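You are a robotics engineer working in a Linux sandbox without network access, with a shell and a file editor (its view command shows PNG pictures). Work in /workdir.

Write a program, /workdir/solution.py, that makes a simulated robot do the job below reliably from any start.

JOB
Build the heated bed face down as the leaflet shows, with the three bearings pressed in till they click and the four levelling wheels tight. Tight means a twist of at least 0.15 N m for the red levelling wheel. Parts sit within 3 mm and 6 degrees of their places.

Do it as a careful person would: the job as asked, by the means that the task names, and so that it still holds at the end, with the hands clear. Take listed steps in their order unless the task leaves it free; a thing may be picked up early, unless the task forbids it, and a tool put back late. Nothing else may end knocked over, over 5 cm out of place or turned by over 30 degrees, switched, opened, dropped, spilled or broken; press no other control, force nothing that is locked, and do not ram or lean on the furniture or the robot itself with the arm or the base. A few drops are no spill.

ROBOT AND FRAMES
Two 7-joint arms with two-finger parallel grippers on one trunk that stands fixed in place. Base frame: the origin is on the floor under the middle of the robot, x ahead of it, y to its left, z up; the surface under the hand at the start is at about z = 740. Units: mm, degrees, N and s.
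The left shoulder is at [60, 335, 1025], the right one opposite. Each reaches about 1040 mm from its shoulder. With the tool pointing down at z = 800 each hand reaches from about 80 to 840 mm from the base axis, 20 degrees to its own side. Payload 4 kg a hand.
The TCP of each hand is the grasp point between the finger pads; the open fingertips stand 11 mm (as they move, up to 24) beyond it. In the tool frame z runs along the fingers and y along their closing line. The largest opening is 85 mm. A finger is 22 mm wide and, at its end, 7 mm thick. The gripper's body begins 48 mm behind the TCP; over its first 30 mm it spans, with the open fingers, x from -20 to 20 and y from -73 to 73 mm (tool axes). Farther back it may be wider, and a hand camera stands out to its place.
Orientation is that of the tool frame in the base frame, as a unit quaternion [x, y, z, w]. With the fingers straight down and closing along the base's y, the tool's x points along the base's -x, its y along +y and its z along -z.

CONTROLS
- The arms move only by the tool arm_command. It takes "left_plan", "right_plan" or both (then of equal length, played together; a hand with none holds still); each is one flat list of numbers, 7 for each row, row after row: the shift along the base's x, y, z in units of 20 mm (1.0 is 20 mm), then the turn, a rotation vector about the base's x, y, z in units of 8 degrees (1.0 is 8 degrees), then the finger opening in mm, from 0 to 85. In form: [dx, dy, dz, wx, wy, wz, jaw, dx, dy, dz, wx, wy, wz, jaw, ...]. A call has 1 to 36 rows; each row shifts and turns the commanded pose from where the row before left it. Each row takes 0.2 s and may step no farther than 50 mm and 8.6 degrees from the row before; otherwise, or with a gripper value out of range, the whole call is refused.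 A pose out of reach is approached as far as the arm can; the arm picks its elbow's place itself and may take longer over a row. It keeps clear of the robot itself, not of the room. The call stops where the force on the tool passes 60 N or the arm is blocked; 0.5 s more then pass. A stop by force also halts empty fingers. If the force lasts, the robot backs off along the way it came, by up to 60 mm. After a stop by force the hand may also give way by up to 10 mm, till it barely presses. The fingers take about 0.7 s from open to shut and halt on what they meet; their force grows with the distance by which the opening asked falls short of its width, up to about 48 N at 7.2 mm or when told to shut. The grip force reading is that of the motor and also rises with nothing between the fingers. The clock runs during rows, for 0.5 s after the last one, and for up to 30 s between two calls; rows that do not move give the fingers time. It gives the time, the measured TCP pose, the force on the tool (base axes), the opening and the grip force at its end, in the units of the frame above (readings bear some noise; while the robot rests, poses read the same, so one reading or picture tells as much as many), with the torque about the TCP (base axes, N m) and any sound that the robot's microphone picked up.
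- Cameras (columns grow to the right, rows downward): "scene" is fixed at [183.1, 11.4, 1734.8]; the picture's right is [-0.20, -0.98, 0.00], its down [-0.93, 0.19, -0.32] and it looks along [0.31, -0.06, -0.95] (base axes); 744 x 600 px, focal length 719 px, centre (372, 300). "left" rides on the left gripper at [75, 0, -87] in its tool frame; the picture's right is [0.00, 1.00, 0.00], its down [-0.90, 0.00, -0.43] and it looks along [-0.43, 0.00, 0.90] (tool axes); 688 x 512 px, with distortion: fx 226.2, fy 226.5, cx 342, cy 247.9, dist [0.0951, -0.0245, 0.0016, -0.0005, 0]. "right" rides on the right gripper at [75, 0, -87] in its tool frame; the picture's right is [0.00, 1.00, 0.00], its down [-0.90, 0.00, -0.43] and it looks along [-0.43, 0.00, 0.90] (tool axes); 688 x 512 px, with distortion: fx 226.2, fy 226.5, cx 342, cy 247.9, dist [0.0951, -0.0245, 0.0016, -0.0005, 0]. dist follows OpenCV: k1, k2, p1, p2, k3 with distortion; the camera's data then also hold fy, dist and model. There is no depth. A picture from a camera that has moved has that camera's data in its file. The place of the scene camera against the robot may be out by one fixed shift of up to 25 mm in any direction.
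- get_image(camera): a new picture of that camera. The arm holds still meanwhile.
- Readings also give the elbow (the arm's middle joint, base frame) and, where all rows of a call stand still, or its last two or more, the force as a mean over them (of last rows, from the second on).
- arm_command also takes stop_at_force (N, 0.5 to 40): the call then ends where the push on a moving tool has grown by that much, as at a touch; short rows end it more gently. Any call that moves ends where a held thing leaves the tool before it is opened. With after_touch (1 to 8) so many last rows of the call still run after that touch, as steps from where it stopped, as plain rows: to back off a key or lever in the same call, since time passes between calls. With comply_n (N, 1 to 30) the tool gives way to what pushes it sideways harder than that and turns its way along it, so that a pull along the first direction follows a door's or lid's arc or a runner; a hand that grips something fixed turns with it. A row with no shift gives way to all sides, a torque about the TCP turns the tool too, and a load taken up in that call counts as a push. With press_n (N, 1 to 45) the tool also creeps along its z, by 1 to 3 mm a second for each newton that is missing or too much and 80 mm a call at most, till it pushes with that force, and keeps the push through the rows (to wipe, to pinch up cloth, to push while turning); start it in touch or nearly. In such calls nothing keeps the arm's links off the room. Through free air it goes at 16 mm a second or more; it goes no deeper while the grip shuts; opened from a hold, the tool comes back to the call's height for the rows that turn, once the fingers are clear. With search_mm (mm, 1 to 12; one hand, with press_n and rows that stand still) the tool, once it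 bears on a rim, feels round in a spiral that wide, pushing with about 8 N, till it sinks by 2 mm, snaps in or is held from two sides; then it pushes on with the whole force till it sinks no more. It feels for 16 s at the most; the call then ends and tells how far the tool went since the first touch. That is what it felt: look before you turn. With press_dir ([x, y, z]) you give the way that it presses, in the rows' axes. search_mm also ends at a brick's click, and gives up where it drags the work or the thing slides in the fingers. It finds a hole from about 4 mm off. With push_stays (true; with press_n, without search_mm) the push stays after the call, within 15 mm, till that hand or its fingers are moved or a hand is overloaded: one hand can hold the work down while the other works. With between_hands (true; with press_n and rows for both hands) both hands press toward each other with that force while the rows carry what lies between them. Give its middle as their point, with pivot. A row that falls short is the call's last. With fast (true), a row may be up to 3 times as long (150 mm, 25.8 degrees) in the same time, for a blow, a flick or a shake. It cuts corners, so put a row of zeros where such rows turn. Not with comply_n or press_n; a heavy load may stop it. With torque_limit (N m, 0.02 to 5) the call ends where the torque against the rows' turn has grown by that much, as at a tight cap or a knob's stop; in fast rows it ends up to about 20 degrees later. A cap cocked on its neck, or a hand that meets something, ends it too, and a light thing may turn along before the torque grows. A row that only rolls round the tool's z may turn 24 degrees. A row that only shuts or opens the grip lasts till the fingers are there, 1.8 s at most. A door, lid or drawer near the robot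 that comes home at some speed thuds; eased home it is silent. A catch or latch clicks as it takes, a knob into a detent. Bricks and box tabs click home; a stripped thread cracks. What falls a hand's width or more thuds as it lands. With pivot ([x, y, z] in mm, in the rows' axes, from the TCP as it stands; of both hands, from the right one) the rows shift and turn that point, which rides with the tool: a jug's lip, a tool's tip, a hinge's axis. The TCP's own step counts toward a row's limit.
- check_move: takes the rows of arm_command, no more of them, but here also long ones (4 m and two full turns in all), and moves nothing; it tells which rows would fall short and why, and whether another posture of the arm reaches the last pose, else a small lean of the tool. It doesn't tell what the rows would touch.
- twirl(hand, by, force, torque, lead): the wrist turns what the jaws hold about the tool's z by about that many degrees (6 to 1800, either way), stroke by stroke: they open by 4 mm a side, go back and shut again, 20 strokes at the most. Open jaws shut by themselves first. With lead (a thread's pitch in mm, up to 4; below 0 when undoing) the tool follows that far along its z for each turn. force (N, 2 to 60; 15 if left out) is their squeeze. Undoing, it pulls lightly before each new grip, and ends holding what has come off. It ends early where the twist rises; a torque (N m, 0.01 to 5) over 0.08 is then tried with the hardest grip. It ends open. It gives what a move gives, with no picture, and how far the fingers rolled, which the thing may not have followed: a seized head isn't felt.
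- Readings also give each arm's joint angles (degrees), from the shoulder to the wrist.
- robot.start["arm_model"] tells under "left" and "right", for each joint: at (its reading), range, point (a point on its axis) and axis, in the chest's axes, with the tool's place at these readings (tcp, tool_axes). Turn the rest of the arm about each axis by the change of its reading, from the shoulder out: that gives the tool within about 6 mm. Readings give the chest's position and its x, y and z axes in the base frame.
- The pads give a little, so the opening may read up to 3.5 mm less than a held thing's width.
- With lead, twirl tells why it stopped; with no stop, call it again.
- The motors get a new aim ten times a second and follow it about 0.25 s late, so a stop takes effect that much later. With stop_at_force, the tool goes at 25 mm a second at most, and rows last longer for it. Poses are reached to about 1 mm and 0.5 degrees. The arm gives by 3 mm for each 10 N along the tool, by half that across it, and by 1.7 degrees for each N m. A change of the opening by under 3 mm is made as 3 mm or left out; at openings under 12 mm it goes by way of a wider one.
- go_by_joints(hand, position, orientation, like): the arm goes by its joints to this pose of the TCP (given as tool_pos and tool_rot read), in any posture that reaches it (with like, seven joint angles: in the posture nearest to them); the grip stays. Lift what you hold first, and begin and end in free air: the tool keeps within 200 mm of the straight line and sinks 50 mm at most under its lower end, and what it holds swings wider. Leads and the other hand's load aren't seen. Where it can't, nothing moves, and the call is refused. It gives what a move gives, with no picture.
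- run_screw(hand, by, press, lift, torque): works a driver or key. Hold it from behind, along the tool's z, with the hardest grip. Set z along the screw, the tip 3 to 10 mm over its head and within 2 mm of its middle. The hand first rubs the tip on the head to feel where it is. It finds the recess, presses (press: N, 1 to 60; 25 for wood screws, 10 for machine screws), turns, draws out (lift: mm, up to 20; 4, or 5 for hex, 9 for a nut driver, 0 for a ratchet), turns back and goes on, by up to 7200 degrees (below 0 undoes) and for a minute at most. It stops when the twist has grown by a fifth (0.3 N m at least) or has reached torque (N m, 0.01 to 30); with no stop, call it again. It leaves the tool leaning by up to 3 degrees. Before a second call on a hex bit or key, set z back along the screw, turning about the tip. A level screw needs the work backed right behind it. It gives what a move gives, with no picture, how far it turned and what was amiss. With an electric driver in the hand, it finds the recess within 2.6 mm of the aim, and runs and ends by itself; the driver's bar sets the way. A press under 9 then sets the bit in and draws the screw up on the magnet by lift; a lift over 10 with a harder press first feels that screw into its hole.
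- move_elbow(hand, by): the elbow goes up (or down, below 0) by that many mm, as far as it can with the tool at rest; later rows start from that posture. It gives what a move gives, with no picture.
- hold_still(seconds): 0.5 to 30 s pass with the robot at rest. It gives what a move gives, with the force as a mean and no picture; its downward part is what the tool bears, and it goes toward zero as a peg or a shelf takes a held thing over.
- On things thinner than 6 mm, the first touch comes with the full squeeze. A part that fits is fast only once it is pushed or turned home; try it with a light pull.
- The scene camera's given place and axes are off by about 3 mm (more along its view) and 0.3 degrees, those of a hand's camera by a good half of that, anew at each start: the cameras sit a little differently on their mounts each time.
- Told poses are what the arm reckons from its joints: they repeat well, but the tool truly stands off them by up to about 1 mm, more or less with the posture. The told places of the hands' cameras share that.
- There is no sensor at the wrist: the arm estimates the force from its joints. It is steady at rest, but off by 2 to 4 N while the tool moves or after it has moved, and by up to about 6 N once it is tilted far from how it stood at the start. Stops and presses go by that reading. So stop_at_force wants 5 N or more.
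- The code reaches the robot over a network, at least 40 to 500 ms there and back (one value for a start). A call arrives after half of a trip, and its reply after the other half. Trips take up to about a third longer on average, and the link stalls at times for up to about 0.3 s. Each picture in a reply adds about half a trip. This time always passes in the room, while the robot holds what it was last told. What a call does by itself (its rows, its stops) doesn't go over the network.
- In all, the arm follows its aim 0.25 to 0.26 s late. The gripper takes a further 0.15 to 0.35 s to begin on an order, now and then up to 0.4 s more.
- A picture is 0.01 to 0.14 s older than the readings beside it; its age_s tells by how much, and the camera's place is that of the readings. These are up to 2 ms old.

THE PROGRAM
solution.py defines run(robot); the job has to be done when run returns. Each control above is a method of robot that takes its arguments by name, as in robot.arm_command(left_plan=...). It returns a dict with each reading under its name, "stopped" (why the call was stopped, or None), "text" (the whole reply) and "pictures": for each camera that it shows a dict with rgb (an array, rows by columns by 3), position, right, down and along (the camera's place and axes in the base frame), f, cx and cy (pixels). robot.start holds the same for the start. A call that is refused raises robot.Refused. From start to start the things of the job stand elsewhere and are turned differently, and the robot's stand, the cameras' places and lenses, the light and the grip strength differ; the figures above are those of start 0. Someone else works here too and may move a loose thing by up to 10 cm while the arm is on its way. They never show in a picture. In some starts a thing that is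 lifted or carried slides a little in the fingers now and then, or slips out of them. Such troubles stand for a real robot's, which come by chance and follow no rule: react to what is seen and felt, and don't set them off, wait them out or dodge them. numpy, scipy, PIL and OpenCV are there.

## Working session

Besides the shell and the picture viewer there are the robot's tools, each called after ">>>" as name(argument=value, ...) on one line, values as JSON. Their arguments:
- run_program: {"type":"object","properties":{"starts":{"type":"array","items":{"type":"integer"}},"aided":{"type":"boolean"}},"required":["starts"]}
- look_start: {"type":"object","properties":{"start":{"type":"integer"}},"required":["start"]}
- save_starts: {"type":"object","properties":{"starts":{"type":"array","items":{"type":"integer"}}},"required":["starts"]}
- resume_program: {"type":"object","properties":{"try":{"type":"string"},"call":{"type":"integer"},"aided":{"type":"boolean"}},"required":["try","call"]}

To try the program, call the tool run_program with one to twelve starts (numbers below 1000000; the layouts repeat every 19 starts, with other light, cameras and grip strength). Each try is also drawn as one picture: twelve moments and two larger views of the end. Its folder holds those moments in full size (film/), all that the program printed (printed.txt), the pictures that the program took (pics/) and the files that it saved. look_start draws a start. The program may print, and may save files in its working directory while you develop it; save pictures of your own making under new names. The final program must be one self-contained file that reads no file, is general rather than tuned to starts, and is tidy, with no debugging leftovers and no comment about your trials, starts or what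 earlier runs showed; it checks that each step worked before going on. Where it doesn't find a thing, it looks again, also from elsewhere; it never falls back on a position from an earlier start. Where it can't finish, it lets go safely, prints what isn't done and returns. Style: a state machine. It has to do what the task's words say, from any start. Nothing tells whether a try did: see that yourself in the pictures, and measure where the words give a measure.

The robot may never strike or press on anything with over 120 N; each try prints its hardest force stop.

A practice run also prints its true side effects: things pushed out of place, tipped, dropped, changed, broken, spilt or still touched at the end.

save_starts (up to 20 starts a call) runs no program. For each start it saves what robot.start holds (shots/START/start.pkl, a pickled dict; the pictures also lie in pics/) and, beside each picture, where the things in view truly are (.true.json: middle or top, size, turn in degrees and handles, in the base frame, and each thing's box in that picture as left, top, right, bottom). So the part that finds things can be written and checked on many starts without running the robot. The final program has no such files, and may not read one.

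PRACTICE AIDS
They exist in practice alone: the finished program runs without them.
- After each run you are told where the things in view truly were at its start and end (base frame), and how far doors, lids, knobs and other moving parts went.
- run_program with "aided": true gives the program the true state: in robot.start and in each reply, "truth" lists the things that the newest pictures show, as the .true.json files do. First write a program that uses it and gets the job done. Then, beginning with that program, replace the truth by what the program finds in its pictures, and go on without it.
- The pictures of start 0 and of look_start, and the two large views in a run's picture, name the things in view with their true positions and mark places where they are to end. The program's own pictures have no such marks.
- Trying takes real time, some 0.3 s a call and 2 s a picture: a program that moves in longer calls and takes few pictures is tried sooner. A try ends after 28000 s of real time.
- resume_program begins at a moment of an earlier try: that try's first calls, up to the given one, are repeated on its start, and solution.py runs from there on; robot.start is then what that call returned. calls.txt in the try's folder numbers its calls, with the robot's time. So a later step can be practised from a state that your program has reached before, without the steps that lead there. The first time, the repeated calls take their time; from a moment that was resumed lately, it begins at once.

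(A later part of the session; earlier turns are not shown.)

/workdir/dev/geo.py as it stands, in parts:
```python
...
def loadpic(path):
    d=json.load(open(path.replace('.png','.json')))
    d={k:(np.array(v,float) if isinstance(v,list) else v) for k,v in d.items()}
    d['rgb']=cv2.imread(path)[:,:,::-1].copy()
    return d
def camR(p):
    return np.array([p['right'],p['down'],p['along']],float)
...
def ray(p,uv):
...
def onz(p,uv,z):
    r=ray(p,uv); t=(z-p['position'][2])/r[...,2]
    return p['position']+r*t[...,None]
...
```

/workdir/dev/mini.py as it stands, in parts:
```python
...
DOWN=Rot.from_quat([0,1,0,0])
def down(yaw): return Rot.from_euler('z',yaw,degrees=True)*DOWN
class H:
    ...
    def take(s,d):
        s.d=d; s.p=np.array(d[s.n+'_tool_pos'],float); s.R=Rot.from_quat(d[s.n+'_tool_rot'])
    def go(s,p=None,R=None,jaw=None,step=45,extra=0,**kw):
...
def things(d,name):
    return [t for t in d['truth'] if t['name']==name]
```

View /workdir/tmp/a.png

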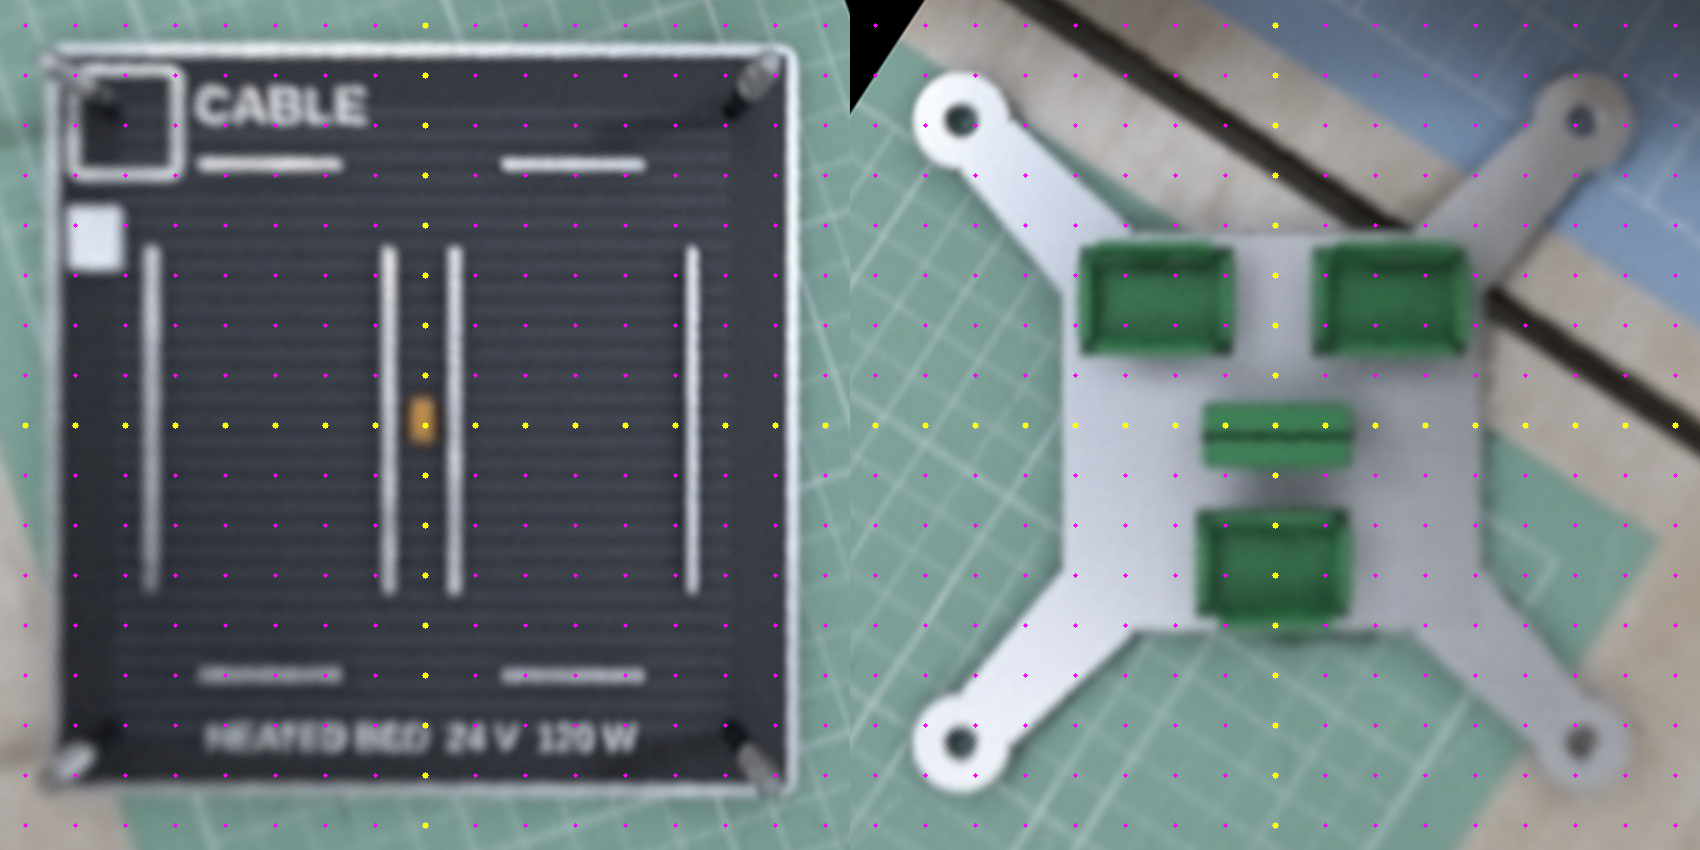

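```bash
cd /workdir; cat dev/mini.py > solution.py; cat >> solution.py <<'EOF'
def run(robot):
    L=H(robot,'left'); Rr=H(robot,'right')
    Rr.go([420,-380,1050])
    def side(Hd,p,az,dist=55,z=800,th=55):
        R=Rot.from_euler('z',az,degrees=True)*Rot.from_euler('y',-th,degrees=True)*DOWN
        cam=R.apply([75,0,-87]); u=np.array([np.cos(np.radians(az)),np.sin(np.radians(az))])
        t=np.r_[np.array(p)-dist*u-cam[:2],z]
        Hd.go([t[0],t[1],880],R); Hd.go(t,R); robot.get_image(camera=Hd.n); Hd.go([t[0],t[1],880],R)
    side(L,[448,242],0)
    side(L,[448,292],-70)
    side(L,[640,300],-25,dist=60,z=805)
    side(L,[640,300],5,dist=60,z=805)
    side(L,[577,40],-20,dist=55,z=808)
    side(L,[473,101],-20)
    side(L,[423,4],-20)
    L.go([450,300,1000],DOWN)
    side(Rr,[437,-109],20)
    side(Rr,[732,-46],0,dist=45,z=805,th=40)
    side(Rr,[423,4],60)
    Rr.go([500,-200,900],DOWN)
    for j in (60,42,24,16,0):
        Rr.go(jaw=j,extra=4); robot.get_image(camera='right')
    for k in range(4): Rr.go()
    for k in range(4):
        d=robot.arm_command(right_plan=[0.015,0,0,0,0,0,0]); print(d['right_tool_pos'])
    for k in range(4):
        d=robot.arm_command(right_plan=[0,0,0,0,0,0,0]*3); print(d['right_tool_pos'])
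EOF
```

```text
(no output)
```

>>> run_program(starts=[3])

```text
start 3: the program ran to its end; ended at 85 s after 65 calls; force stops 0; side effects: none; picture: runs/004_start3/film.png
truly, at the start (base frame, mm): heated bed plate middle [656.0, 79.0, 759.0], turned 161.0 degrees; cork pad middle [663.0, -148.0, 745.0], turned -93.0 degrees; cork pad middle [729.0, -214.0, 745.0], turned -97.0 degrees; cable bracket middle [423.0, 4.0, 748.0], turned 162.0 degrees; short spacer middle [732.0, -46.0, 747.0], turned -4.0 degrees; long spacer middle [627.0, -86.0, 749.0], turned -53.0 degrees; long spacer middle [437.0, -109.0, 749.0], turned 166.0 degrees; long spacer middle [498.0, -208.0, 749.0], turned 63.0 degrees; bed carriage middle [662.0, 307.0, 751.0], turned 33.0 degrees; red levelling wheel middle [633.0, -301.0, 747.0], turned -131.0 degrees; red levelling wheel middle [553.0, -62.0, 747.0], turned -52.0 degrees; red levelling wheel middle [473.0, 101.0, 747.0], turned -150.0 degrees; red levelling wheel middle [399.0, -158.0, 747.0], turned -89.0 degrees; linear bearing middle [448.0, 292.0, 752.0], turned -91.0 degrees; linear bearing middle [448.0, 242.0, 752.0], turned -91.0 degrees; linear bearing middle [447.0, 192.0, 752.0], turned -91.0 degrees
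truly, at the end (base frame, mm): heated bed plate middle [656.0, 79.0, 759.0], turned 161.0 degrees; cork pad middle [663.0, -148.0, 745.0], turned -93.0 degrees; cork pad middle [729.0, -214.0, 745.0], turned -97.0 degrees; cable bracket middle [423.0, 4.0, 748.0], turned 162.0 degrees; short spacer middle [732.0, -46.0, 747.0], turned -4.0 degrees; long spacer middle [627.0, -86.0, 749.0], turned -53.0 degrees; long spacer middle [437.0, -109.0, 749.0], turned 166.0 degrees; long spacer middle [498.0, -208.0, 749.0], turned 63.0 degrees; bed carriage middle [662.0, 307.0, 751.0], turned 33.0 degrees; red levelling wheel middle [633.0, -301.0, 747.0], turned -131.0 degrees; red levelling wheel middle [553.0, -62.0, 747.0], turned -52.0 degrees; red levelling wheel middle [473.0, 101.0, 747.0], turned -150.0 degrees; red levelling wheel middle [399.0, -158.0, 747.0], turned -89.0 degrees; lane divider middle [500.0, -346.0, 773.0], turned -90.0 degrees; lane divider middle [500.0, -382.0, 773.0], turned -90.0 degrees; lane divider middle [500.0, -418.0, 773.0], turned -90.0 degrees
3.2, -27.1, 67.7, 80.4, 36.5, 97.2]
right t 49.3 aim [800.4 -46.  880. ] err [-0.38 -0.5  -0.7 ] [-0.14  0.38 -0.29] F [0.1, -2.5, -3.3] w 85.2 0.0 stop None [] J [13.0, 58.5, -33.3, 64.9, 73.2, 43.8, 107.7]
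right t 52.3 aim [452.6  55.3 880. ] err [-0.34 -0.34  0.7 ] [ 0.38 -0.16  0.11] F [3.9, -0.3, -2.4] w 85.2 0.0 stop None [] J [-8.9, 56.8, -61.4, 130.8, 161.9, 38.5, 65.2]
right t 53.6 aim [452.6  55.3 800. ] err [-0.24  0.56 -0.6 ] [-0.21 -0.09  0.26] F [2.4, -0.8, -2.8] w 85.2 0.0 stop None [] J [-8.2, 74.6, -60.1, 130.1, 166.7, 48.9, 75.2]
right t 55.2 aim [452.6  55.3 880. ] err [-0.04  0.06  0.1 ] [-0.23 -0.03 -0.36] F [2.2, -0.8, -3.2] w 85.2 0.1 stop None [] J [-10.2, 59.9, -65.9, 130.5, 155.3, 40.6, 73.1]
right t 59.5 aim [ 500. -200.  900.] err [ 0.3 -0.5  1.2] [ 0.34 -0.11 -0.23] F [-0.8, 1.1, -1.2] w 85.2 0.1 stop None [] J [49.8, 36.5, 53.2, 98.1, 147.1, -62.2, 13.7]
right t 61.8 aim [ 500.3 -200.5  901.2] err [-0.1  0.4 -0.2] [0. 0. 0.] F [-0.7, 1.1, -1.2] w 60.4 0.1 stop None [] J [49.9, 36.5, 53.2, 98.2, 147.1, -62.1, 13.7]
right t 64.3 aim [ 500.2 -200.1  901. ] err [0. 0. 0.] [0. 0. 0.] F [-0.8, 1.1, -1.2] w 42.4 0.1 stop None [] J [49.9, 36.5, 53.2, 98.1, 147.1, -62.1, 13.7]
right t 66.7 aim [ 500.2 -200.1  901. ] err [0. 0. 0.] [0. 0. 0.] F [-0.7, 1.1, -1.2] w 24.4 0.0 stop None [] J [49.9, 36.5, 53.2, 98.1, 147.1, -62.1, 13.7]
right t 69.1 aim [ 500.2 -200.1  901. ] err [0. 0. 0.] [0. 0. 0.] F [-0.7, 1.1, -1.3] w 16.3 0.0 stop None [] J [49.9, 36.5, 53.2, 98.2, 147.1, -62.1, 13.7]
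right t 71.6 aim [ 500.2 -200.1  901. ] err [0. 0. 0.] [0. 0. 0.] F [-0.8, 1.1, -1.3] w 0.0 32.9 stop None [] J [49.9, 36.5, 53.2, 98.2, 147.1, -62.1, 13.7]
right t 72.8 aim [ 500.2 -200.1  901. ] err [0. 0. 0.] [0. 0. 0.] F [-0.7, 1.1, -1.4] w 0.0 32.8 stop None [] J [49.9, 36.5, 53.2, 98.2, 147.1, -62.1, 13.7]
right t 73.7 aim [ 500.2 -200.1  901. ] err [0. 0. 0.] [0. 0. 0.] F [-0.7, 1.1, -1.3] w 0.0 32.4 stop None [] J [49.9, 36.5, 53.2, 98.1, 147.1, -62.1, 13.7]
right t 74.6 aim [ 500.2 -200.1  901. ] err [0. 0. 0.] [0. 0. 0.] F [-0.7, 1.0, -1.4] w 0.0 33.0 stop None [] J [49.9, 36.5, 53.2, 98.2, 147.1, -62.1, 13.7]
right t 75.5 aim [ 500.2 -200.1  901. ] err [0. 0. 0.] [0. 0. 0.] F [-0.7, 1.1, -1.3] w 0.0 32.7 stop None [] J [49.9, 36.5, 53.2, 98.2, 147.1, -62.1, 13.7]
[500.3, -200.1, 901.0]
[500.9, -200.0, 900.2]
[500.7, -199.9, 900.4]
[502.4, -200.2, 900.5]
[502.2, -200.2, 900.4]
[502.2, -200.2, 900.4]
[502.2, -200.2, 900.4]
[502.2, -200.2, 900.4]
```

```bash
cd /workdir; ls runs/004_start3/pics | grep png | tr '\n' ' '; python3 -c "
import cv2,glob,numpy as np
fs=sorted(glob.glob('runs/004_start3/pics/*.png'))[3:]
ims=[cv2.resize(cv2.imread(f)[0:260,150:540],None,fx=2,fy=2,interpolation=cv2.INTER_CUBIC) for f in fs]
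cv2.imwrite('tmp/a.png',np.vstack([np.hstack(ims[0:2]),np.hstack(ims[2:4])]))
cv2.imwrite('tmp/b.png',np.vstack([np.hstack(ims[4:6]),np.hstack(ims[6:8])]))
"
```

```text
000_left.png 000_right.png 000_scene.png 005_left.png 010_left.png 014_left.png 019_left.png 024_left.png 029_left.png 033_left.png 040_right.png 045_right.png 050_right.png 055_right.png 057_right.png 060_right.png 062_right.png 064_right.png 
```

View /workdir/tmp/a.png

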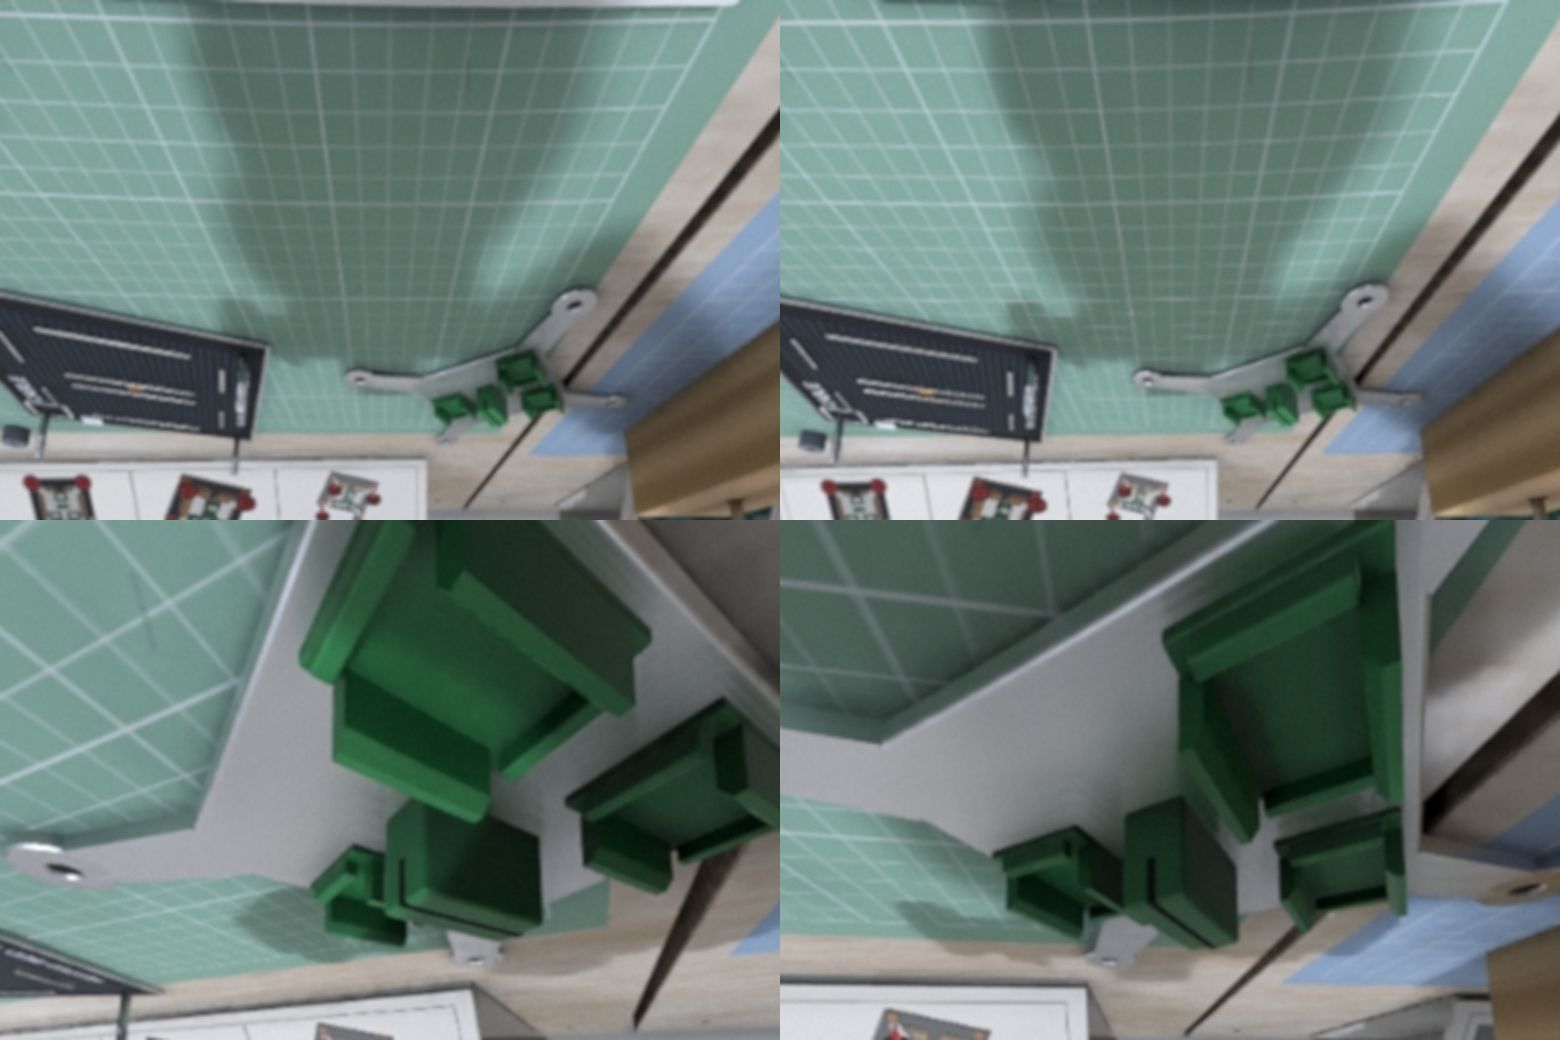

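View /workdir/tmp/b.png

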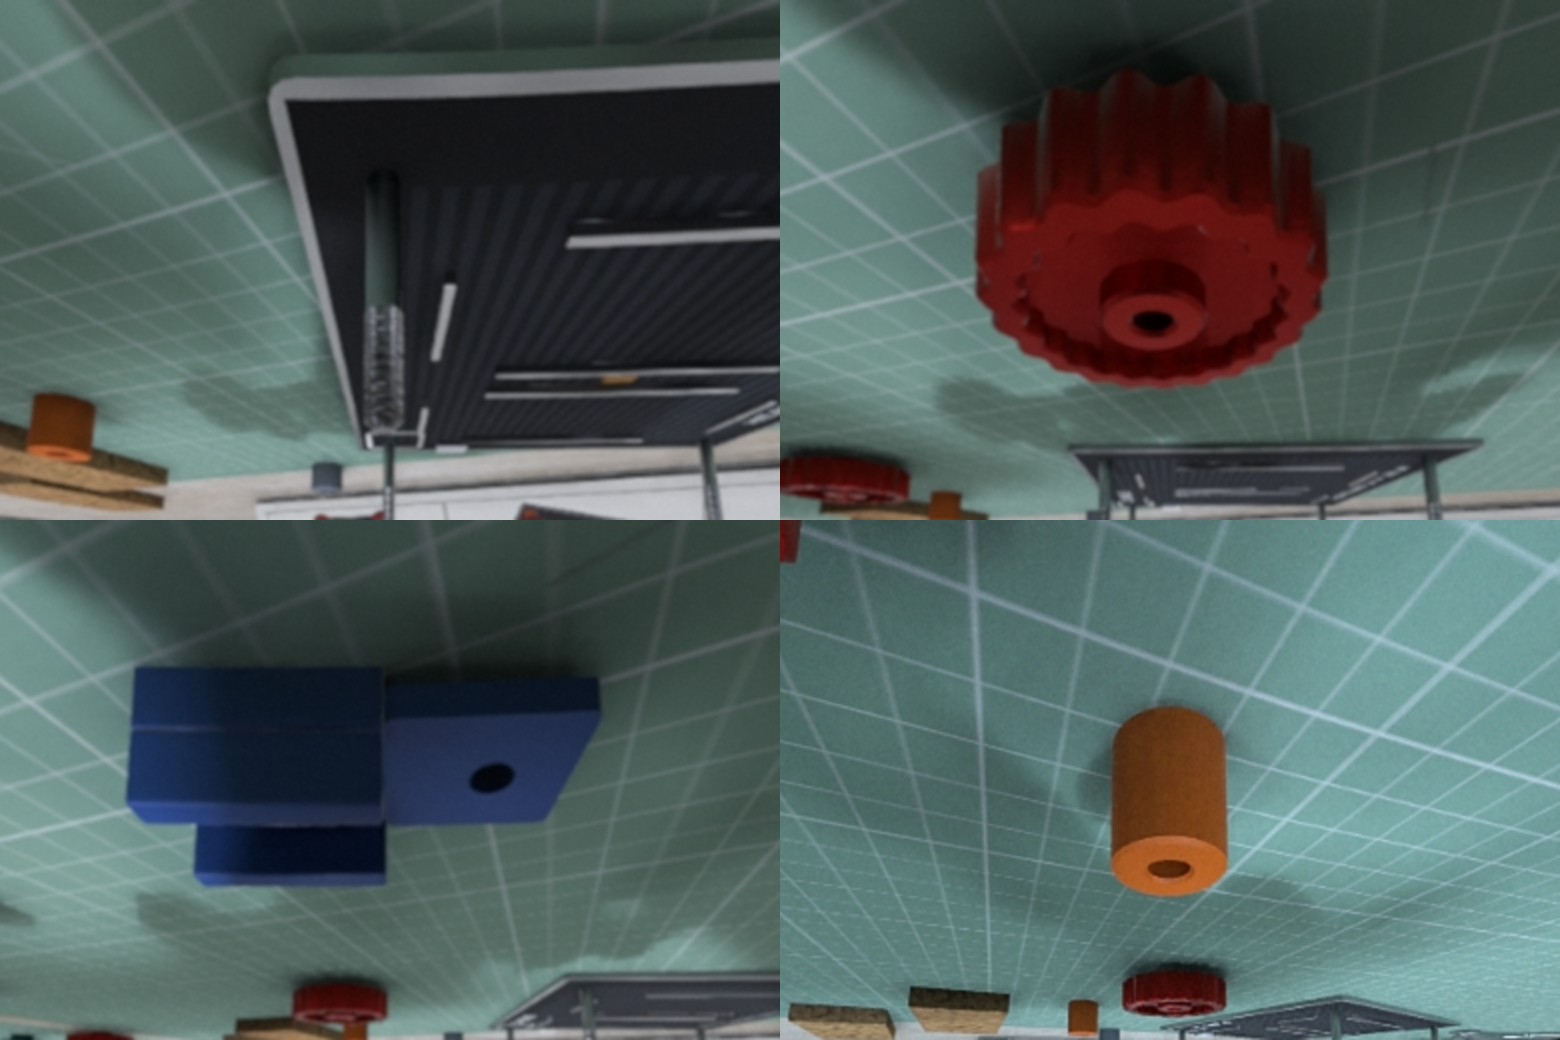

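```bash
cd /workdir; head -8 runs/004_start3/printed.txt | cut -c1-220; python3 -c "
import sys; sys.path.insert(0,'dev')
from geo import *
np.set_printoptions(precision=2,suppress=True)
def px(x,y,col,row): return [ (x-780*col+.5)/2-.5+150,(y-520*row+.5)/2-.5]
def vplane(p,uv,c):
    # vertical plane through c facing the camera
    n=np.r_[np.array(c)-p['position'][:2],0]; n/=np.linalg.norm(n)
    r=ray(p,uv); t=((np.r_[c,0]-p['position'])@n)/(r@n); return p['position']+r*t[...,None]
p=loadpic('runs/004_start3/pics/024_left.png')
a=np.radians(161); Rm=np.array([[np.cos(a),-np.sin(a)],[np.sin(a),np.cos(a)]]); c=np.array([656,79])+Rm@[62,62]; print(c)
print('screw',vplane(p,[px(384,180,0,0),px(366,310,0,0),px(403,310,0,0),px(384,432,0,0)],c))
p=loadpic('runs/004_start3/pics/029_left.png')
print('wheel',onz(p,[px(1132,320,1,0),px(1175,320,1,0),px(1102,320,1,0),px(1205,320,1,0),px(1153,309,1,0),px(1153,333,1,0)],755))
p=loadpic('runs/004_start3/pics/033_left.png')
print('bracket',onz(p,[px(469,778,0,1),px(515,778,0,1),px(600,710,0,1),px(545,820,0,1),px(386,719,0,1)],744), onz(p,[px(128,803,0,1),px(382,802,0,1),px(385,884,0,1),px(203,884,0,1)],757))
p=loadpic('runs/004_start3/pics/040_right.png')
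print('spacer',onz(p,[px(1148,868,1,1),px(1193,868,1,1),px(1112,865,1,1),px(1227,865,1,1)],758))
"
python3 -c "
import cv2,glob,numpy as np
fs=sorted(glob.glob('runs/004_start3/pics/*.png'))[3:]
ims=[cv2.imread(f) for f in fs]
cv2.imwrite('tmp/a.png',np.vstack([np.hstack(ims[8:10]),np.hstack([ims[11],ims[13]])]))
"
```

```text
right t 1.7 aim [ 420. -380. 1050.] err [-0.8 -0.7  0.9] [ 0.11 -0.23  0.  ] F [0.7, 0.8, -0.5] w 85.2 0.0 stop None [] J [-53.7, 14.9, -57.1, 95.7, 12.7, 76.2, 174.4]
left t 6.0 aim [507.3 242.  880. ] err [-6.38 -8.8  15.9 ] [-0.15  4.84 -0.21] F [-0.5, -0.9, 0.2] w 85.2 0.0 stop None [] J [-15.4, 40.0, -57.4, 145.2, 128.6, 65.6, 36.3]
left t 8.5 aim [507.3 242.  800. ] err [-3.68 -8.7  86.1 ] [0.3  4.84 0.16] F [0.5, -1.1, -0.6] w 85.2 0.1 stop None [] J [-22.4, 68.9, -86.2, 144.8, 122.4, 99.0, 55.9]
left t 9.7 aim [507.3 242.  880. ] err [-2.68 -8.1   5.2 ] [0.31 4.95 0.16] F [-1.1, -2.6, -1.9] w 85.2 0.0 stop None [] J [-22.6, 69.0, -86.0, 144.7, 122.8, 98.8, 56.1]
left t 10.6 aim [468.3 236.3 880. ] err [36.62 -3.49  5.7 ] [ 3.29  4.12 69.34] F [0.1, -0.7, -2.6] w 85.2 0.0 stop None [] J [-23.3, 69.0, -86.2, 144.8, 123.2, 98.0, 57.1]
left t 11.5 aim [468.3 236.3 800. ] err [37.02 -3.69 84.9 ] [ 3.39  4.04 68.37] F [-1.1, -0.7, -0.8] w 85.2 0.0 stop None [] J [-24.1, 69.1, -86.2, 144.9, 124.0, 97.1, 58.2]
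left t 12.8 aim [468.3 236.3 880. ] err [37.72 -3.99  5.  ] [ 3.42  3.87 67.4 ] F [-2.0, 0.4, -2.8] w 85.2 0.1 stop None [] J [-24.9, 69.2, -86.3, 145.1, 124.7, 96.1, 59.5]
left t 14.5 aim [689.2 277.1 880. ] err [-0.1   0.24  0.2 ] [-0.18  0.18  0.16] F [-0.5, 0.2, -3.9] w 85.2 0.1 stop None [] J [-50.5, 76.0, -79.7, 113.6, 131.9, 37.9, 113.1]
[577.19  40.56]
screw [[576.85  39.55 744.09]
 [576.07  37.25 762.81]
 [577.65  41.89 762.88]
 [576.82  39.48 779.55]]
wheel [[472.76  96.41 755.  ]
 [474.78 101.81 755.  ]
 [471.39  92.65 755.  ]
 [476.23 105.58 755.  ]
 [471.38  99.98 755.  ]
 [476.81  97.85 755.  ]]
bracket [[431.35  14.49 744.  ]
 [433.79  20.66 744.  ]
 [425.56  30.78 744.  ]
 [446.12  24.57 744.  ]
 [417.52   6.74 744.  ]] [[405.44 -19.38 757.  ]
 [414.22   7.44 757.  ]
 [432.97   0.96 757.  ]
 [423.81 -25.66 757.  ]]
spacer [[ 441.39 -110.66  758.  ]
 [ 439.26 -104.76  758.  ]
 [ 442.31 -115.56  758.  ]
 [ 436.95 -100.68  758.  ]]
```

View /workdir/tmp/a.png

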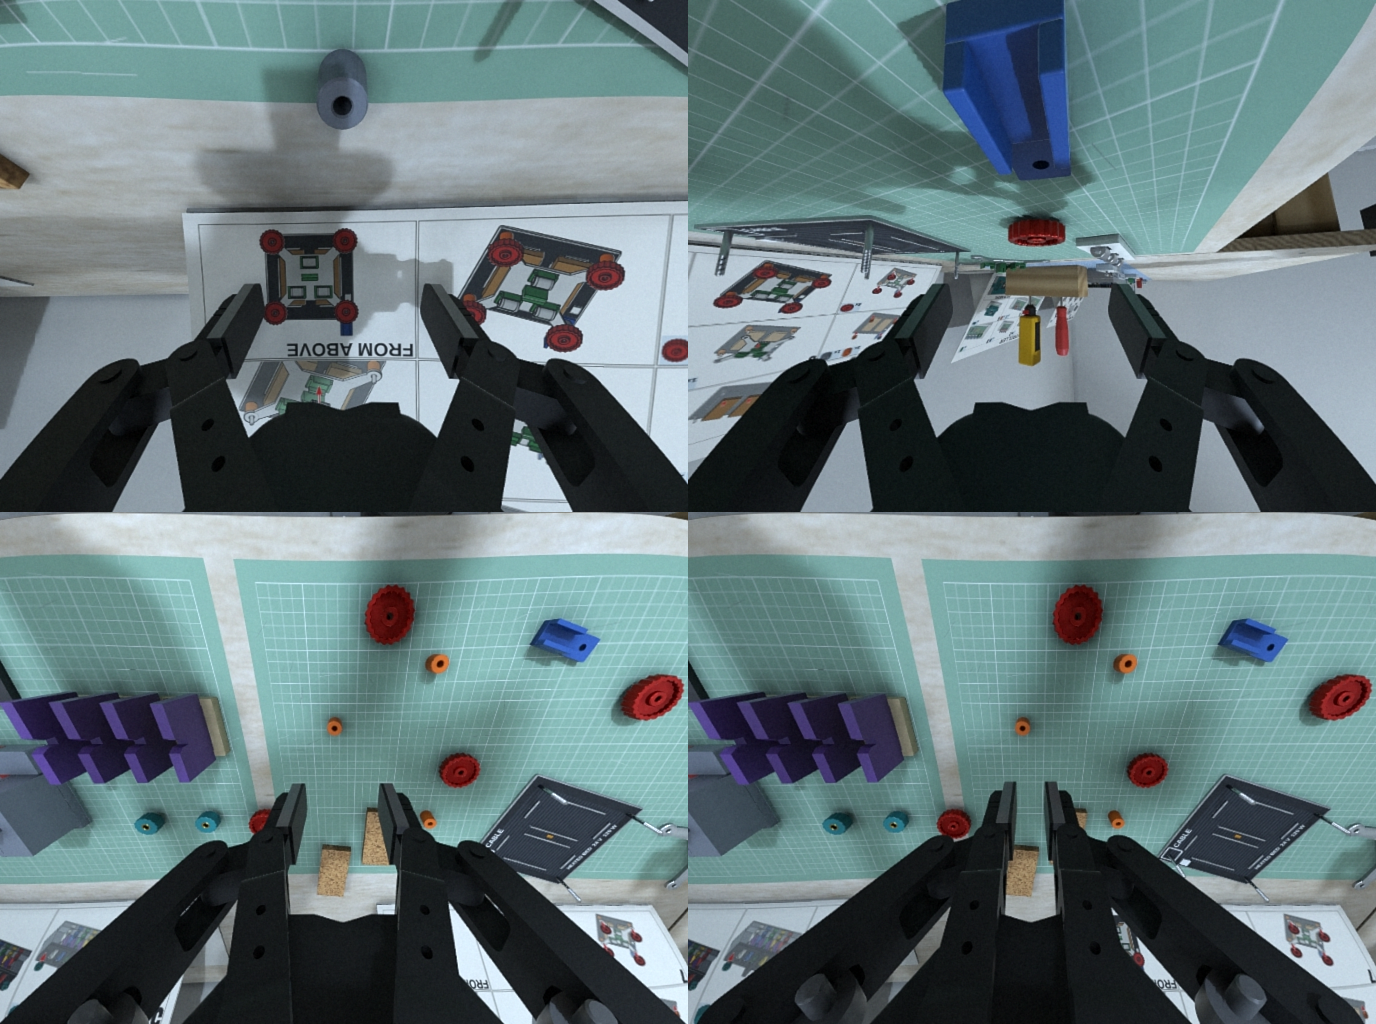

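```bash
cd /workdir; cat >> dev/geo.py <<'EOF'
def truth(i):
    T={}
    for c in ['scene','left','right']:
        for t in json.load(open(f'shots/{i}/pics/000_{c}.true.json'))['things']:
            T[(t['name'],tuple(t['centre']))]=t
    return [T[k] for k in sorted(T)]
def rot2(a):
    a=np.radians(a); return np.array([[np.cos(a),-np.sin(a)],[np.sin(a),np.cos(a)]])
EOF
python3 -c "
import sys; sys.path.insert(0,'dev')
from geo import *
from scipy.spatial.transform import Rotation as Rot
np.set_printoptions(precision=2,suppress=True,linewidth=200)
S=np.array([[60,335],[60,-335]])
for i in range(19):
    T=truth(i); pl=[t for t in T if 'plate' in t['name']][0]
    s=''
    for q in ([-62,62],[62,62],[62,-62],[-62,-62],[0,0]):
        c=np.array(pl['centre'][:2])+rot2(pl['yaw'])@q
        d=np.linalg.norm(S-c,axis=1); s+='%3.0f/%3.0f%s '%(d[0],d[1],'!' if d.min()>705 else ' ')
    far=[(t['name'].split()[-1] if 'spacer' not in t['name'] else t['name'],int(np.linalg.norm(S-t['centre'][:2],axis=1).min())) for t in T if np.linalg.norm(S-t['centre'][:2],axis=1).min()>700]
    print('%2d'%i,s,far)
o=[];
for i in range(19):
    d=pickle.load(open(f'shots/{i}/start.pkl','rb'))
    for h in ('left','right'):
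        p=d['pictures'][h]; R=Rot.from_quat(d[h+'_tool_rot']).as_matrix()
        m=d['arm_model'][h]
        o.append(np.r_[R.T@(p['position']-d[h+'_tool_pos']),Rot.from_matrix(R.T@camR(p).T).as_euler('ZXZ',degrees=True)[1],(R.T@camR(p).T)[:,0], p['f'],p['cx'],p['cy'],p['dist'][0]])
o=np.array(o); print(o[::2].mean(0),o[::2].std(0)); print(o[1::2].mean(0),o[1::2].std(0))
"
```

```text
 0 713/757! 727/663  606/584  589/689  655/671   [('pad', 748)]
 1 647/609  661/724  783/776! 771/670  713/692   []
 2 737/721! 794/666  692/553  625/619  709/636   [('pad', 734), ('short spacer', 776)]
 3 717/718! 595/639  585/744  709/812! 649/726   [('short spacer', 731)]
 4 762/642  710/519  595/520  656/643  678/578   []
 5 660/693  773/800! 828/749! 724/634  744/716!  [('pad', 779), ('plate', 716), ('short spacer', 835)]
 6 622/713  675/641  571/539  508/623  591/626   [('pad', 704), ('long spacer', 776)]
 7 648/743  691/667  582/568  529/655  609/655   [('bracket', 740), ('pad', 716), ('pad', 736)]
 8 551/644  498/724  616/817  660/747  578/730   [('long spacer', 711)]
 9 686/801  729/733! 619/628  568/707  648/714   [('pad', 733), ('pad', 786), ('short spacer', 793)]
10 612/622  556/699  673/795  720/729! 637/709   [('pad', 769), ('wheel', 715)]
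11 640/724  705/668  609/555  533/622  619/639   [('wheel', 783)]
12 658/859  627/744  505/704  543/825  580/781   [('pad', 716)]
13 688/786  746/732! 644/618  576/682  661/702   [('wheel', 788)]
14 676/738  748/695  658/576  574/627  661/656   [('pad', 774), ('pad', 771)]
15 612/665  569/747  690/839  726/767! 646/752   [('pad', 708)]
16 680/735  743/681  644/567  571/631  657/650   [('long spacer', 777)]
17 635/718  688/648  584/544  521/626  604/631   [('wheel', 745)]
18 710/809! 768/758! 666/643  598/703  683/725   [('pad', 742)]
[ 75.16  -0.02 -87.7   25.49  -0.     1.    -0.   226.2  342.   247.9    0.1 ] [0.24 0.19 0.11 0.06 0.   0.   0.   0.   0.   0.   0.  ]
[ 74.81   0.08 -87.93  25.49  -0.     1.    -0.   226.2  342.   247.9    0.1 ] [0.71 0.61 0.2  0.06 0.   0.   0.   0.   0.   0.   0.  ]
```

```bash
cd /workdir; cat >> dev/mini.py <<'EOF'
class Log:
    def __init__(s,robot):
        s.r=robot; s.start=robot.start; s.Refused=robot.Refused; s.f=open('log.pkl','wb'); s.dump('start',{},robot.start)
    def dump(s,n,kw,d):
        pickle.dump((n,kw,d),s.f); s.f.flush()
    def __getattr__(s,n):
        def f(**kw):
            d=getattr(s.r,n)(**kw); s.dump(n,kw,d); return d
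        return f
def goyaw(h,p,yaw,**kw):
    y0=getattr(h,'yaw',0); n=int(np.ceil(abs(yaw-y0)/150)) or 1; p0=h.p.copy()
    for k in range(1,n+1): d=h.go(p0+(np.array(p)-p0)*k/n,down(y0+(yaw-y0)*k/n),**kw)
    h.yaw=yaw; return d
EOF
cat >> dev/geo.py <<'EOF'
def readlog(path):
    out=[]
    with open(path,'rb') as f:
        while True:
            try: out.append(pickle.load(f))
            except EOFError: return out
EOF
cat dev/mini.py > solution.py; cat >> solution.py <<'EOF'
def run(robot):
    robot=Log(robot)
    L=H(robot,'left'); Rr=H(robot,'right')
    c=np.array(things(robot.start,'heated bed plate')[0]['centre'][:2])
    print(robot.check_move(left_plan=[5,0,-5,0,0,0,85, 20,-20,0,0,0,0,85])['text'])
    print(robot.check_move(left_plan=[0,0,0,0,0,-8,85]))
    print(robot.check_move(left_plan=[0,0,0,0,0,8,85])['text'])
    for h,o,sg in ((L,Rr,1),(Rr,L,-1)):
        goyaw(o,[380,-sg*420,1080],0)
        for yaw in (0,60,120,180,240):
            u=rot2(sg*yaw)@[1,0]
            for z,off in ((880,40),(815,55)):
                goyaw(h,np.r_[c+off*u,z] if z==880 else np.r_[c+off*u,z],sg*yaw); robot.get_image(camera=h.n)
        goyaw(h,np.r_[c,880],0)
        goyaw(h,np.r_[c+[50,0],815],0)
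        for k in range(8):
            d=robot.arm_command(**{h.n+'_plan':[0.02,0,0,0,0,0,85]}); print(d[h.n+'_tool_pos']); robot.get_image(camera=h.n)
        for k in range(6):
            d=robot.arm_command(**{h.n+'_plan':[0,0,0.5,0,0,0,85]+[0,0,-0.1,0,0,0,85]*5}); print(d[h.n+'_tool_pos']); robot.get_image(camera=h.n)
        h.take(d)
        goyaw(h,np.r_[c,950],0)
def rot2(a):
    a=np.radians(a); return np.array([[np.cos(a),-np.sin(a)],[np.sin(a),np.cos(a)]])
EOF
```

```text
(no output)
```

>>> run_program(starts=[17,6], aided=true)

```text
start 17: the program ran to its end; ended at 103 s after 109 calls; force stops 0; side effects: none; picture: runs/005_start17/film.png
truly, at the start (base frame, mm): heated bed plate middle [578.0, 25.0, 759.0], turned -93.0 degrees; cork pad middle [647.0, -116.0, 745.0], turned -116.0 degrees; cork pad middle [733.0, -287.0, 745.0], turned -78.0 degrees; cable bracket middle [421.0, -144.0, 748.0], turned -178.0 degrees; short spacer middle [377.0, 190.0, 747.0], turned -126.0 degrees; long spacer middle [430.0, 26.0, 749.0], turned 133.0 degrees; long spacer middle [425.0, 249.0, 749.0], turned 2.0 degrees; long spacer middle [396.0, -12.0, 749.0], turned -100.0 degrees; bed carriage middle [677.0, 240.0, 751.0], turned -70.0 degrees; red levelling wheel middle [524.0, -277.0, 747.0], turned 155.0 degrees; red levelling wheel middle [634.0, -203.0, 747.0], turned -87.0 degrees; red levelling wheel middle [532.0, -175.0, 747.0], turned -48.0 degrees; red levelling wheel middle [735.0, -18.0, 747.0], turned -117.0 degrees; linear bearing middle [478.0, 298.0, 752.0], turned -67.0 degrees; linear bearing middle [498.0, 252.0, 752.0], turned -67.0 degrees; linear bearing middle [518.0, 206.0, 752.0], turned -67.0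 degrees
truly, at the end (base frame, mm): heated bed plate middle [578.0, 25.0, 759.0], turned -93.0 degrees; cork pad middle [647.0, -116.0, 745.0], turned -116.0 degrees; cork pad middle [733.0, -287.0, 745.0], turned -78.0 degrees; cable bracket middle [421.0, -144.0, 748.0], turned -178.0 degrees; short spacer middle [377.0, 190.0, 747.0], turned -126.0 degrees; long spacer middle [430.0, 26.0, 749.0], turned 133.0 degrees; long spacer middle [425.0, 249.0, 749.0], turned 2.0 degrees; long spacer middle [396.0, -12.0, 749.0], turned -100.0 degrees; bed carriage middle [677.0, 240.0, 751.0], turned -70.0 degrees; red levelling wheel middle [524.0, -277.0, 747.0], turned 155.0 degrees; red levelling wheel middle [634.0, -203.0, 747.0], turned -87.0 degrees; red levelling wheel middle [532.0, -175.0, 747.0], turned -48.0 degrees; red levelling wheel middle [735.0, -18.0, 747.0], turned -117.0 degrees; linear bearing middle [478.0, 298.0, 752.0], turned -67.0 degrees; linear bearing middle [498.0, 252.0, 752.0], turned -67.0 degrees; linear bearing middle [518.0, 206.0, 752.0], turned -67.0 degrees
 63.7, -46.3, 42.6, 40.5, 85.0, 131.4]
right t 58.3 aim [633.  25. 815.] err [-0.1  0.4 -0.2] [ 0.11 -0.23 -0.11] F [0.5, 0.1, 0.6] w 85.1 0.7 stop None [] J [18.9, 68.6, -44.5, 44.0, 41.8, 78.3, 131.3]
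right t 61.5 aim [598.   -9.6 880. ] err [-0.3   0.14 -0.8 ] [ 0.    0.   -0.16] F [0.2, 1.4, -0.1] w 85.1 0.1 stop None [] J [16.3, 56.2, -37.1, 56.3, 31.2, 75.9, 72.3]
right t 62.7 aim [605.5 -22.6 815. ] err [-0.3   0.63 -0.3 ] [ 0.    0.   -0.16] F [-0.5, 1.2, 0.1] w 85.1 0.2 stop None [] J [14.3, 60.5, -37.0, 60.5, 34.2, 68.8, 71.3]
right t 65.2 aim [558.   -9.6 880. ] err [-0.7  -0.76  0.2 ] [0.1  0.06 0.26] F [-0.5, 2.3, 0.1] w 85.1 0.0 stop None [] J [20.7, 48.9, -25.1, 66.9, 20.0, 68.4, 14.8]
right t 66.3 aim [550.5 -22.6 815. ] err [1.   0.53 0.6 ] [ 0.    0.   -0.16] F [-0.7, 1.2, -0.2] w 85.1 0.1 stop None [] J [20.1, 51.8, -23.4, 73.9, 21.5, 58.6, 13.3]
right t 68.7 aim [538.  25. 880.] err [-0.4 -0.4 -0.7] [0.23 0.   0.23] F [1.1, 0.4, -0.5] w 85.1 0.0 stop None [] J [31.3, 47.3, -10.6, 66.6, 8.3, 66.7, -41.6]
right t 69.9 aim [523.  25. 815.] err [-0.3  0.3  0.3] [-0.23  0.11  0.23] F [-0.9, 0.0, 0.0] w 85.1 0.1 stop None [] J [32.6, 50.4, -9.6, 73.1, 8.9, 57.5, -43.4]
right t 72.3 aim [558.   59.6 880. ] err [-0.3  -0.44 -0.6 ] [ 0.1  -0.06 -0.51] F [-1.5, 0.3, 0.1] w 85.1 0.1 stop None [] J [40.2, 51.9, 5.5, 55.7, -4.5, 72.5, -95.9]
right t 73.5 aim [550.5  72.6 815. ] err [0.6  0.47 1.2 ] [-0.41 -0.03  0.25] F [-1.3, 0.6, 0.6] w 85.1 0.1 stop None [] J [41.8, 56.5, 5.6, 58.1, -4.7, 65.8, -96.5]
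right t 77.2 aim [564.6  49.  848.1] err [ 0.45  0.15 -0.6 ] [-0.26 -0.02  0.1 ] F [-0.9, -0.5, -0.4] w 85.1 0.0 stop None [] J [27.9, 56.0, -22.1, 57.1, 19.6, 70.3, 12.4]
right t 80.8 aim [578.  25. 880.] err [ 0.3 -0.4  0. ] [-0.11  0.23 -0.23] F [-2.3, 1.5, 0.2] w 85.1 0.1 stop None [] J [17.2, 59.2, -47.1, 55.0, 39.7, 79.5, 125.0]
right t 81.8 aim [628.  25. 815.] err [-0.4  0.4  0.1] [-0.11  0.11  0.23] F [-1.3, 0.2, 0.6] w 85.1 0.0 stop None [] J [18.8, 68.3, -44.6, 44.9, 41.7, 78.4, 130.9]
[628.4, 25.3, 815.1]
[628.4, 25.3, 815.2]
[628.4, 25.3, 815.2]
[629.3, 26.0, 815.0]
[629.4, 25.9, 815.1]
[630.1, 24.7, 815.0]
[630.7, 25.3, 815.2]
[630.7, 25.2, 815.3]
[631.1, 25.5, 814.4]
[630.6, 25.1, 814.3]
[630.9, 25.5, 814.9]
[631.0, 25.1, 815.3]
[631.1, 24.9, 815.3]
[630.8, 24.9, 815.0]
right t 103.3 aim [578.  25. 950.] err [ 0.1 -0.1  0.5] [ 0.   -0.23  0.11] F [-0.7, 0.7, -0.7] w 85.1 0.1 stop None [] J [18.8, 55.5, -47.7, 48.0, 37.8, 88.0, 128.0]

start 6: the program ran to its end; ended at 97 s after 109 calls; force stops 0; side effects: none; picture: runs/005_start6/film.png
truly, at the start (base frame, mm): heated bed plate middle [567.0, 32.0, 759.0], turned -93.0 degrees; cork pad middle [699.0, -62.0, 745.0], turned 161.0 degrees; cork pad middle [758.0, -237.0, 745.0], turned 2.0 degrees; cable bracket middle [390.0, 255.0, 748.0], turned 170.0 degrees; short spacer middle [438.0, 88.0, 747.0], turned -180.0 degrees; long spacer middle [478.0, -224.0, 749.0], turned -161.0 degrees; long spacer middle [762.0, -3.0, 749.0], turned -79.0 degrees; long spacer middle [391.0, -32.0, 749.0], turned 92.0 degrees; bed carriage middle [678.0, 217.0, 751.0], turned 170.0 degrees; red levelling wheel middle [536.0, -275.0, 747.0], turned 6.0 degrees; red levelling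 wheel middle [563.0, -128.0, 747.0], turned 47.0 degrees; red levelling wheel middle [483.0, -154.0, 747.0], turned -158.0 degrees; red levelling wheel middle [388.0, 16.0, 747.0], turned 97.0 degrees; linear bearing middle [455.0, 253.0, 752.0], turned -84.0 degrees; linear bearing middle [460.0, 203.0, 752.0], turned -84.0 degrees; linear bearing middle [465.0, 153.0, 752.0], turned -84.0 degrees
truly, at the end (base frame, mm): heated bed plate middle [567.0, 32.0, 759.0], turned -93.0 degrees; cork pad middle [699.0, -62.0, 745.0], turned 161.0 degrees; cork pad middle [758.0, -237.0, 745.0], turned 2.0 degrees; cable bracket middle [390.0, 255.0, 748.0], turned 170.0 degrees; short spacer middle [438.0, 88.0, 747.0], turned -180.0 degrees; long spacer middle [478.0, -224.0, 749.0], turned -161.0 degrees; long spacer middle [762.0, -3.0, 749.0], turned -79.0 degrees; long spacer middle [391.0, -32.0, 749.0], turned 92.0 degrees; bed carriage middle [678.0, 217.0, 751.0], turned 170.0 degrees; red levelling wheel middle [536.0, -275.0, 747.0], turned 6.0 degrees; red levelling wheel middle [563.0, -128.0, 747.0], turned 47.0 degrees; red levelling wheel middle [483.0, -154.0, 747.0], turned -158.0 degrees; red levelling wheel middle [388.0, 16.0, 747.0], turned 97.0 degrees; linear bearing middle [455.0, 253.0, 752.0], turned -84.0 degrees; linear bearing middle [460.0, 203.0, 752.0], turned -84.0 degrees; linear bearing middle [465.0, 153.0, 752.0], turned -84.0 degrees
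 -46.3, 43.6, 40.5, 84.8, 130.0]
right t 55.3 aim [622.  32. 815.] err [-0.5 -0.4  0.2] [0.11 0.11 0.23] F [-1.9, 0.0, 0.6] w 85.1 0.0 stop None [] J [19.1, 67.9, -44.8, 45.9, 41.8, 77.8, 129.9]
right t 57.8 aim [587.   -2.6 880. ] err [-0.3   0.44  0.7 ] [-0.47 -0.13 -0.41] F [0.2, 0.2, 0.2] w 85.1 0.0 stop None [] J [17.4, 55.4, -36.7, 57.7, 30.9, 75.5, 70.7]
right t 58.8 aim [594.5 -15.6 815. ] err [ 0.6  -0.27  0.1 ] [0.21 0.14 0.25] F [0.7, -0.2, 1.4] w 85.1 0.3 stop None [] J [14.9, 59.7, -36.7, 62.3, 33.7, 67.7, 70.6]
right t 61.1 aim [547.   -2.6 880. ] err [ 0.   -0.16 -0.7 ] [-0.1  -0.06 -0.16] F [-0.1, -0.4, -1.1] w 85.1 0.1 stop None [] J [22.2, 48.2, -24.2, 68.1, 19.4, 67.6, 13.3]
right t 62.2 aim [539.5 -15.6 815. ] err [-0.3   0.53  0.7 ] [-0.1  -0.06  0.  ] F [-1.0, -0.9, 0.8] w 85.1 0.1 stop None [] J [21.5, 51.0, -22.8, 75.6, 21.0, 57.6, 12.1]
right t 64.6 aim [527.  32. 880.] err [ 0.   0.1 -1. ] [ 0.23 -0.23 -0.11] F [-0.1, 0.4, -0.3] w 85.1 0.0 stop None [] J [32.9, 46.5, -9.6, 67.9, 7.6, 65.9, -42.7]
right t 65.6 aim [512.  32. 815.] err [ 0.3  0.1 -0.3] [-0.34  0.11 -0.  ] F [-1.2, -0.7, -0.2] w 85.1 0.0 stop None [] J [34.1, 49.9, -8.8, 74.2, 8.2, 56.8, -44.3]
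right t 67.9 aim [547.   66.6 880. ] err [-0.5  -0.74  0.8 ] [ 0.26 -0.02 -0.  ] F [-1.4, -0.5, 0.8] w 85.1 0.1 stop None [] J [41.6, 51.1, 6.2, 57.3, -5.3, 71.7, -96.0]
right t 68.9 aim [539.5  79.6 815. ] err [ 0.1  -0.03 -1.  ] [-0.16 -0.04  0.16] F [-0.7, 0.0, 1.4] w 85.1 0.0 stop None [] J [43.3, 55.8, 6.4, 60.4, -5.6, 64.2, -97.0]
right t 72.6 aim [553.3  55.8 847. ] err [ 0.5 -1.   0.1] [ 0.08  0.31 -0.1 ] F [-0.8, -0.1, -0.2] w 85.1 0.1 stop None [] J [28.5, 55.3, -22.2, 58.8, 19.1, 69.3, 11.3]
right t 76.2 aim [567.  32. 880.] err [-0.5  0.9  0.6] [ 0.23 -0.11  0.46] F [-0.7, 0.5, 0.0] w 85.1 0.0 stop None [] J [17.5, 58.5, -47.7, 57.3, 40.0, 78.3, 123.6]
right t 77.1 aim [617.  32. 815.] err [ 0.3  1.  -0.7] [ 0.    0.69 -0.11] F [-1.9, -0.3, -0.6] w 85.1 0.1 stop None [] J [19.3, 68.1, -45.0, 46.0, 41.6, 78.2, 129.4]
[617.4, 32.7, 814.8]
[617.2, 32.4, 814.9]
[618.3, 32.1, 814.8]
[618.3, 32.1, 814.8]
[618.5, 32.7, 814.9]
[618.8, 32.5, 815.4]
[619.7, 32.1, 815.4]
[620.0, 33.0, 814.9]
[619.5, 32.5, 814.4]
[620.0, 32.6, 814.4]
[620.1, 31.9, 814.8]
[620.2, 32.1, 815.1]
[620.4, 32.3, 815.2]
[620.3, 32.4, 814.2]
right t 97.2 aim [567.  32. 950.] err [0.4 0.4 0.1] [ 0.    0.   -0.11] F [-0.3, -0.5, 1.0] w 85.1 0.1 stop None [] J [19.3, 55.1, -48.2, 49.4, 37.8, 87.5, 126.1]
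```

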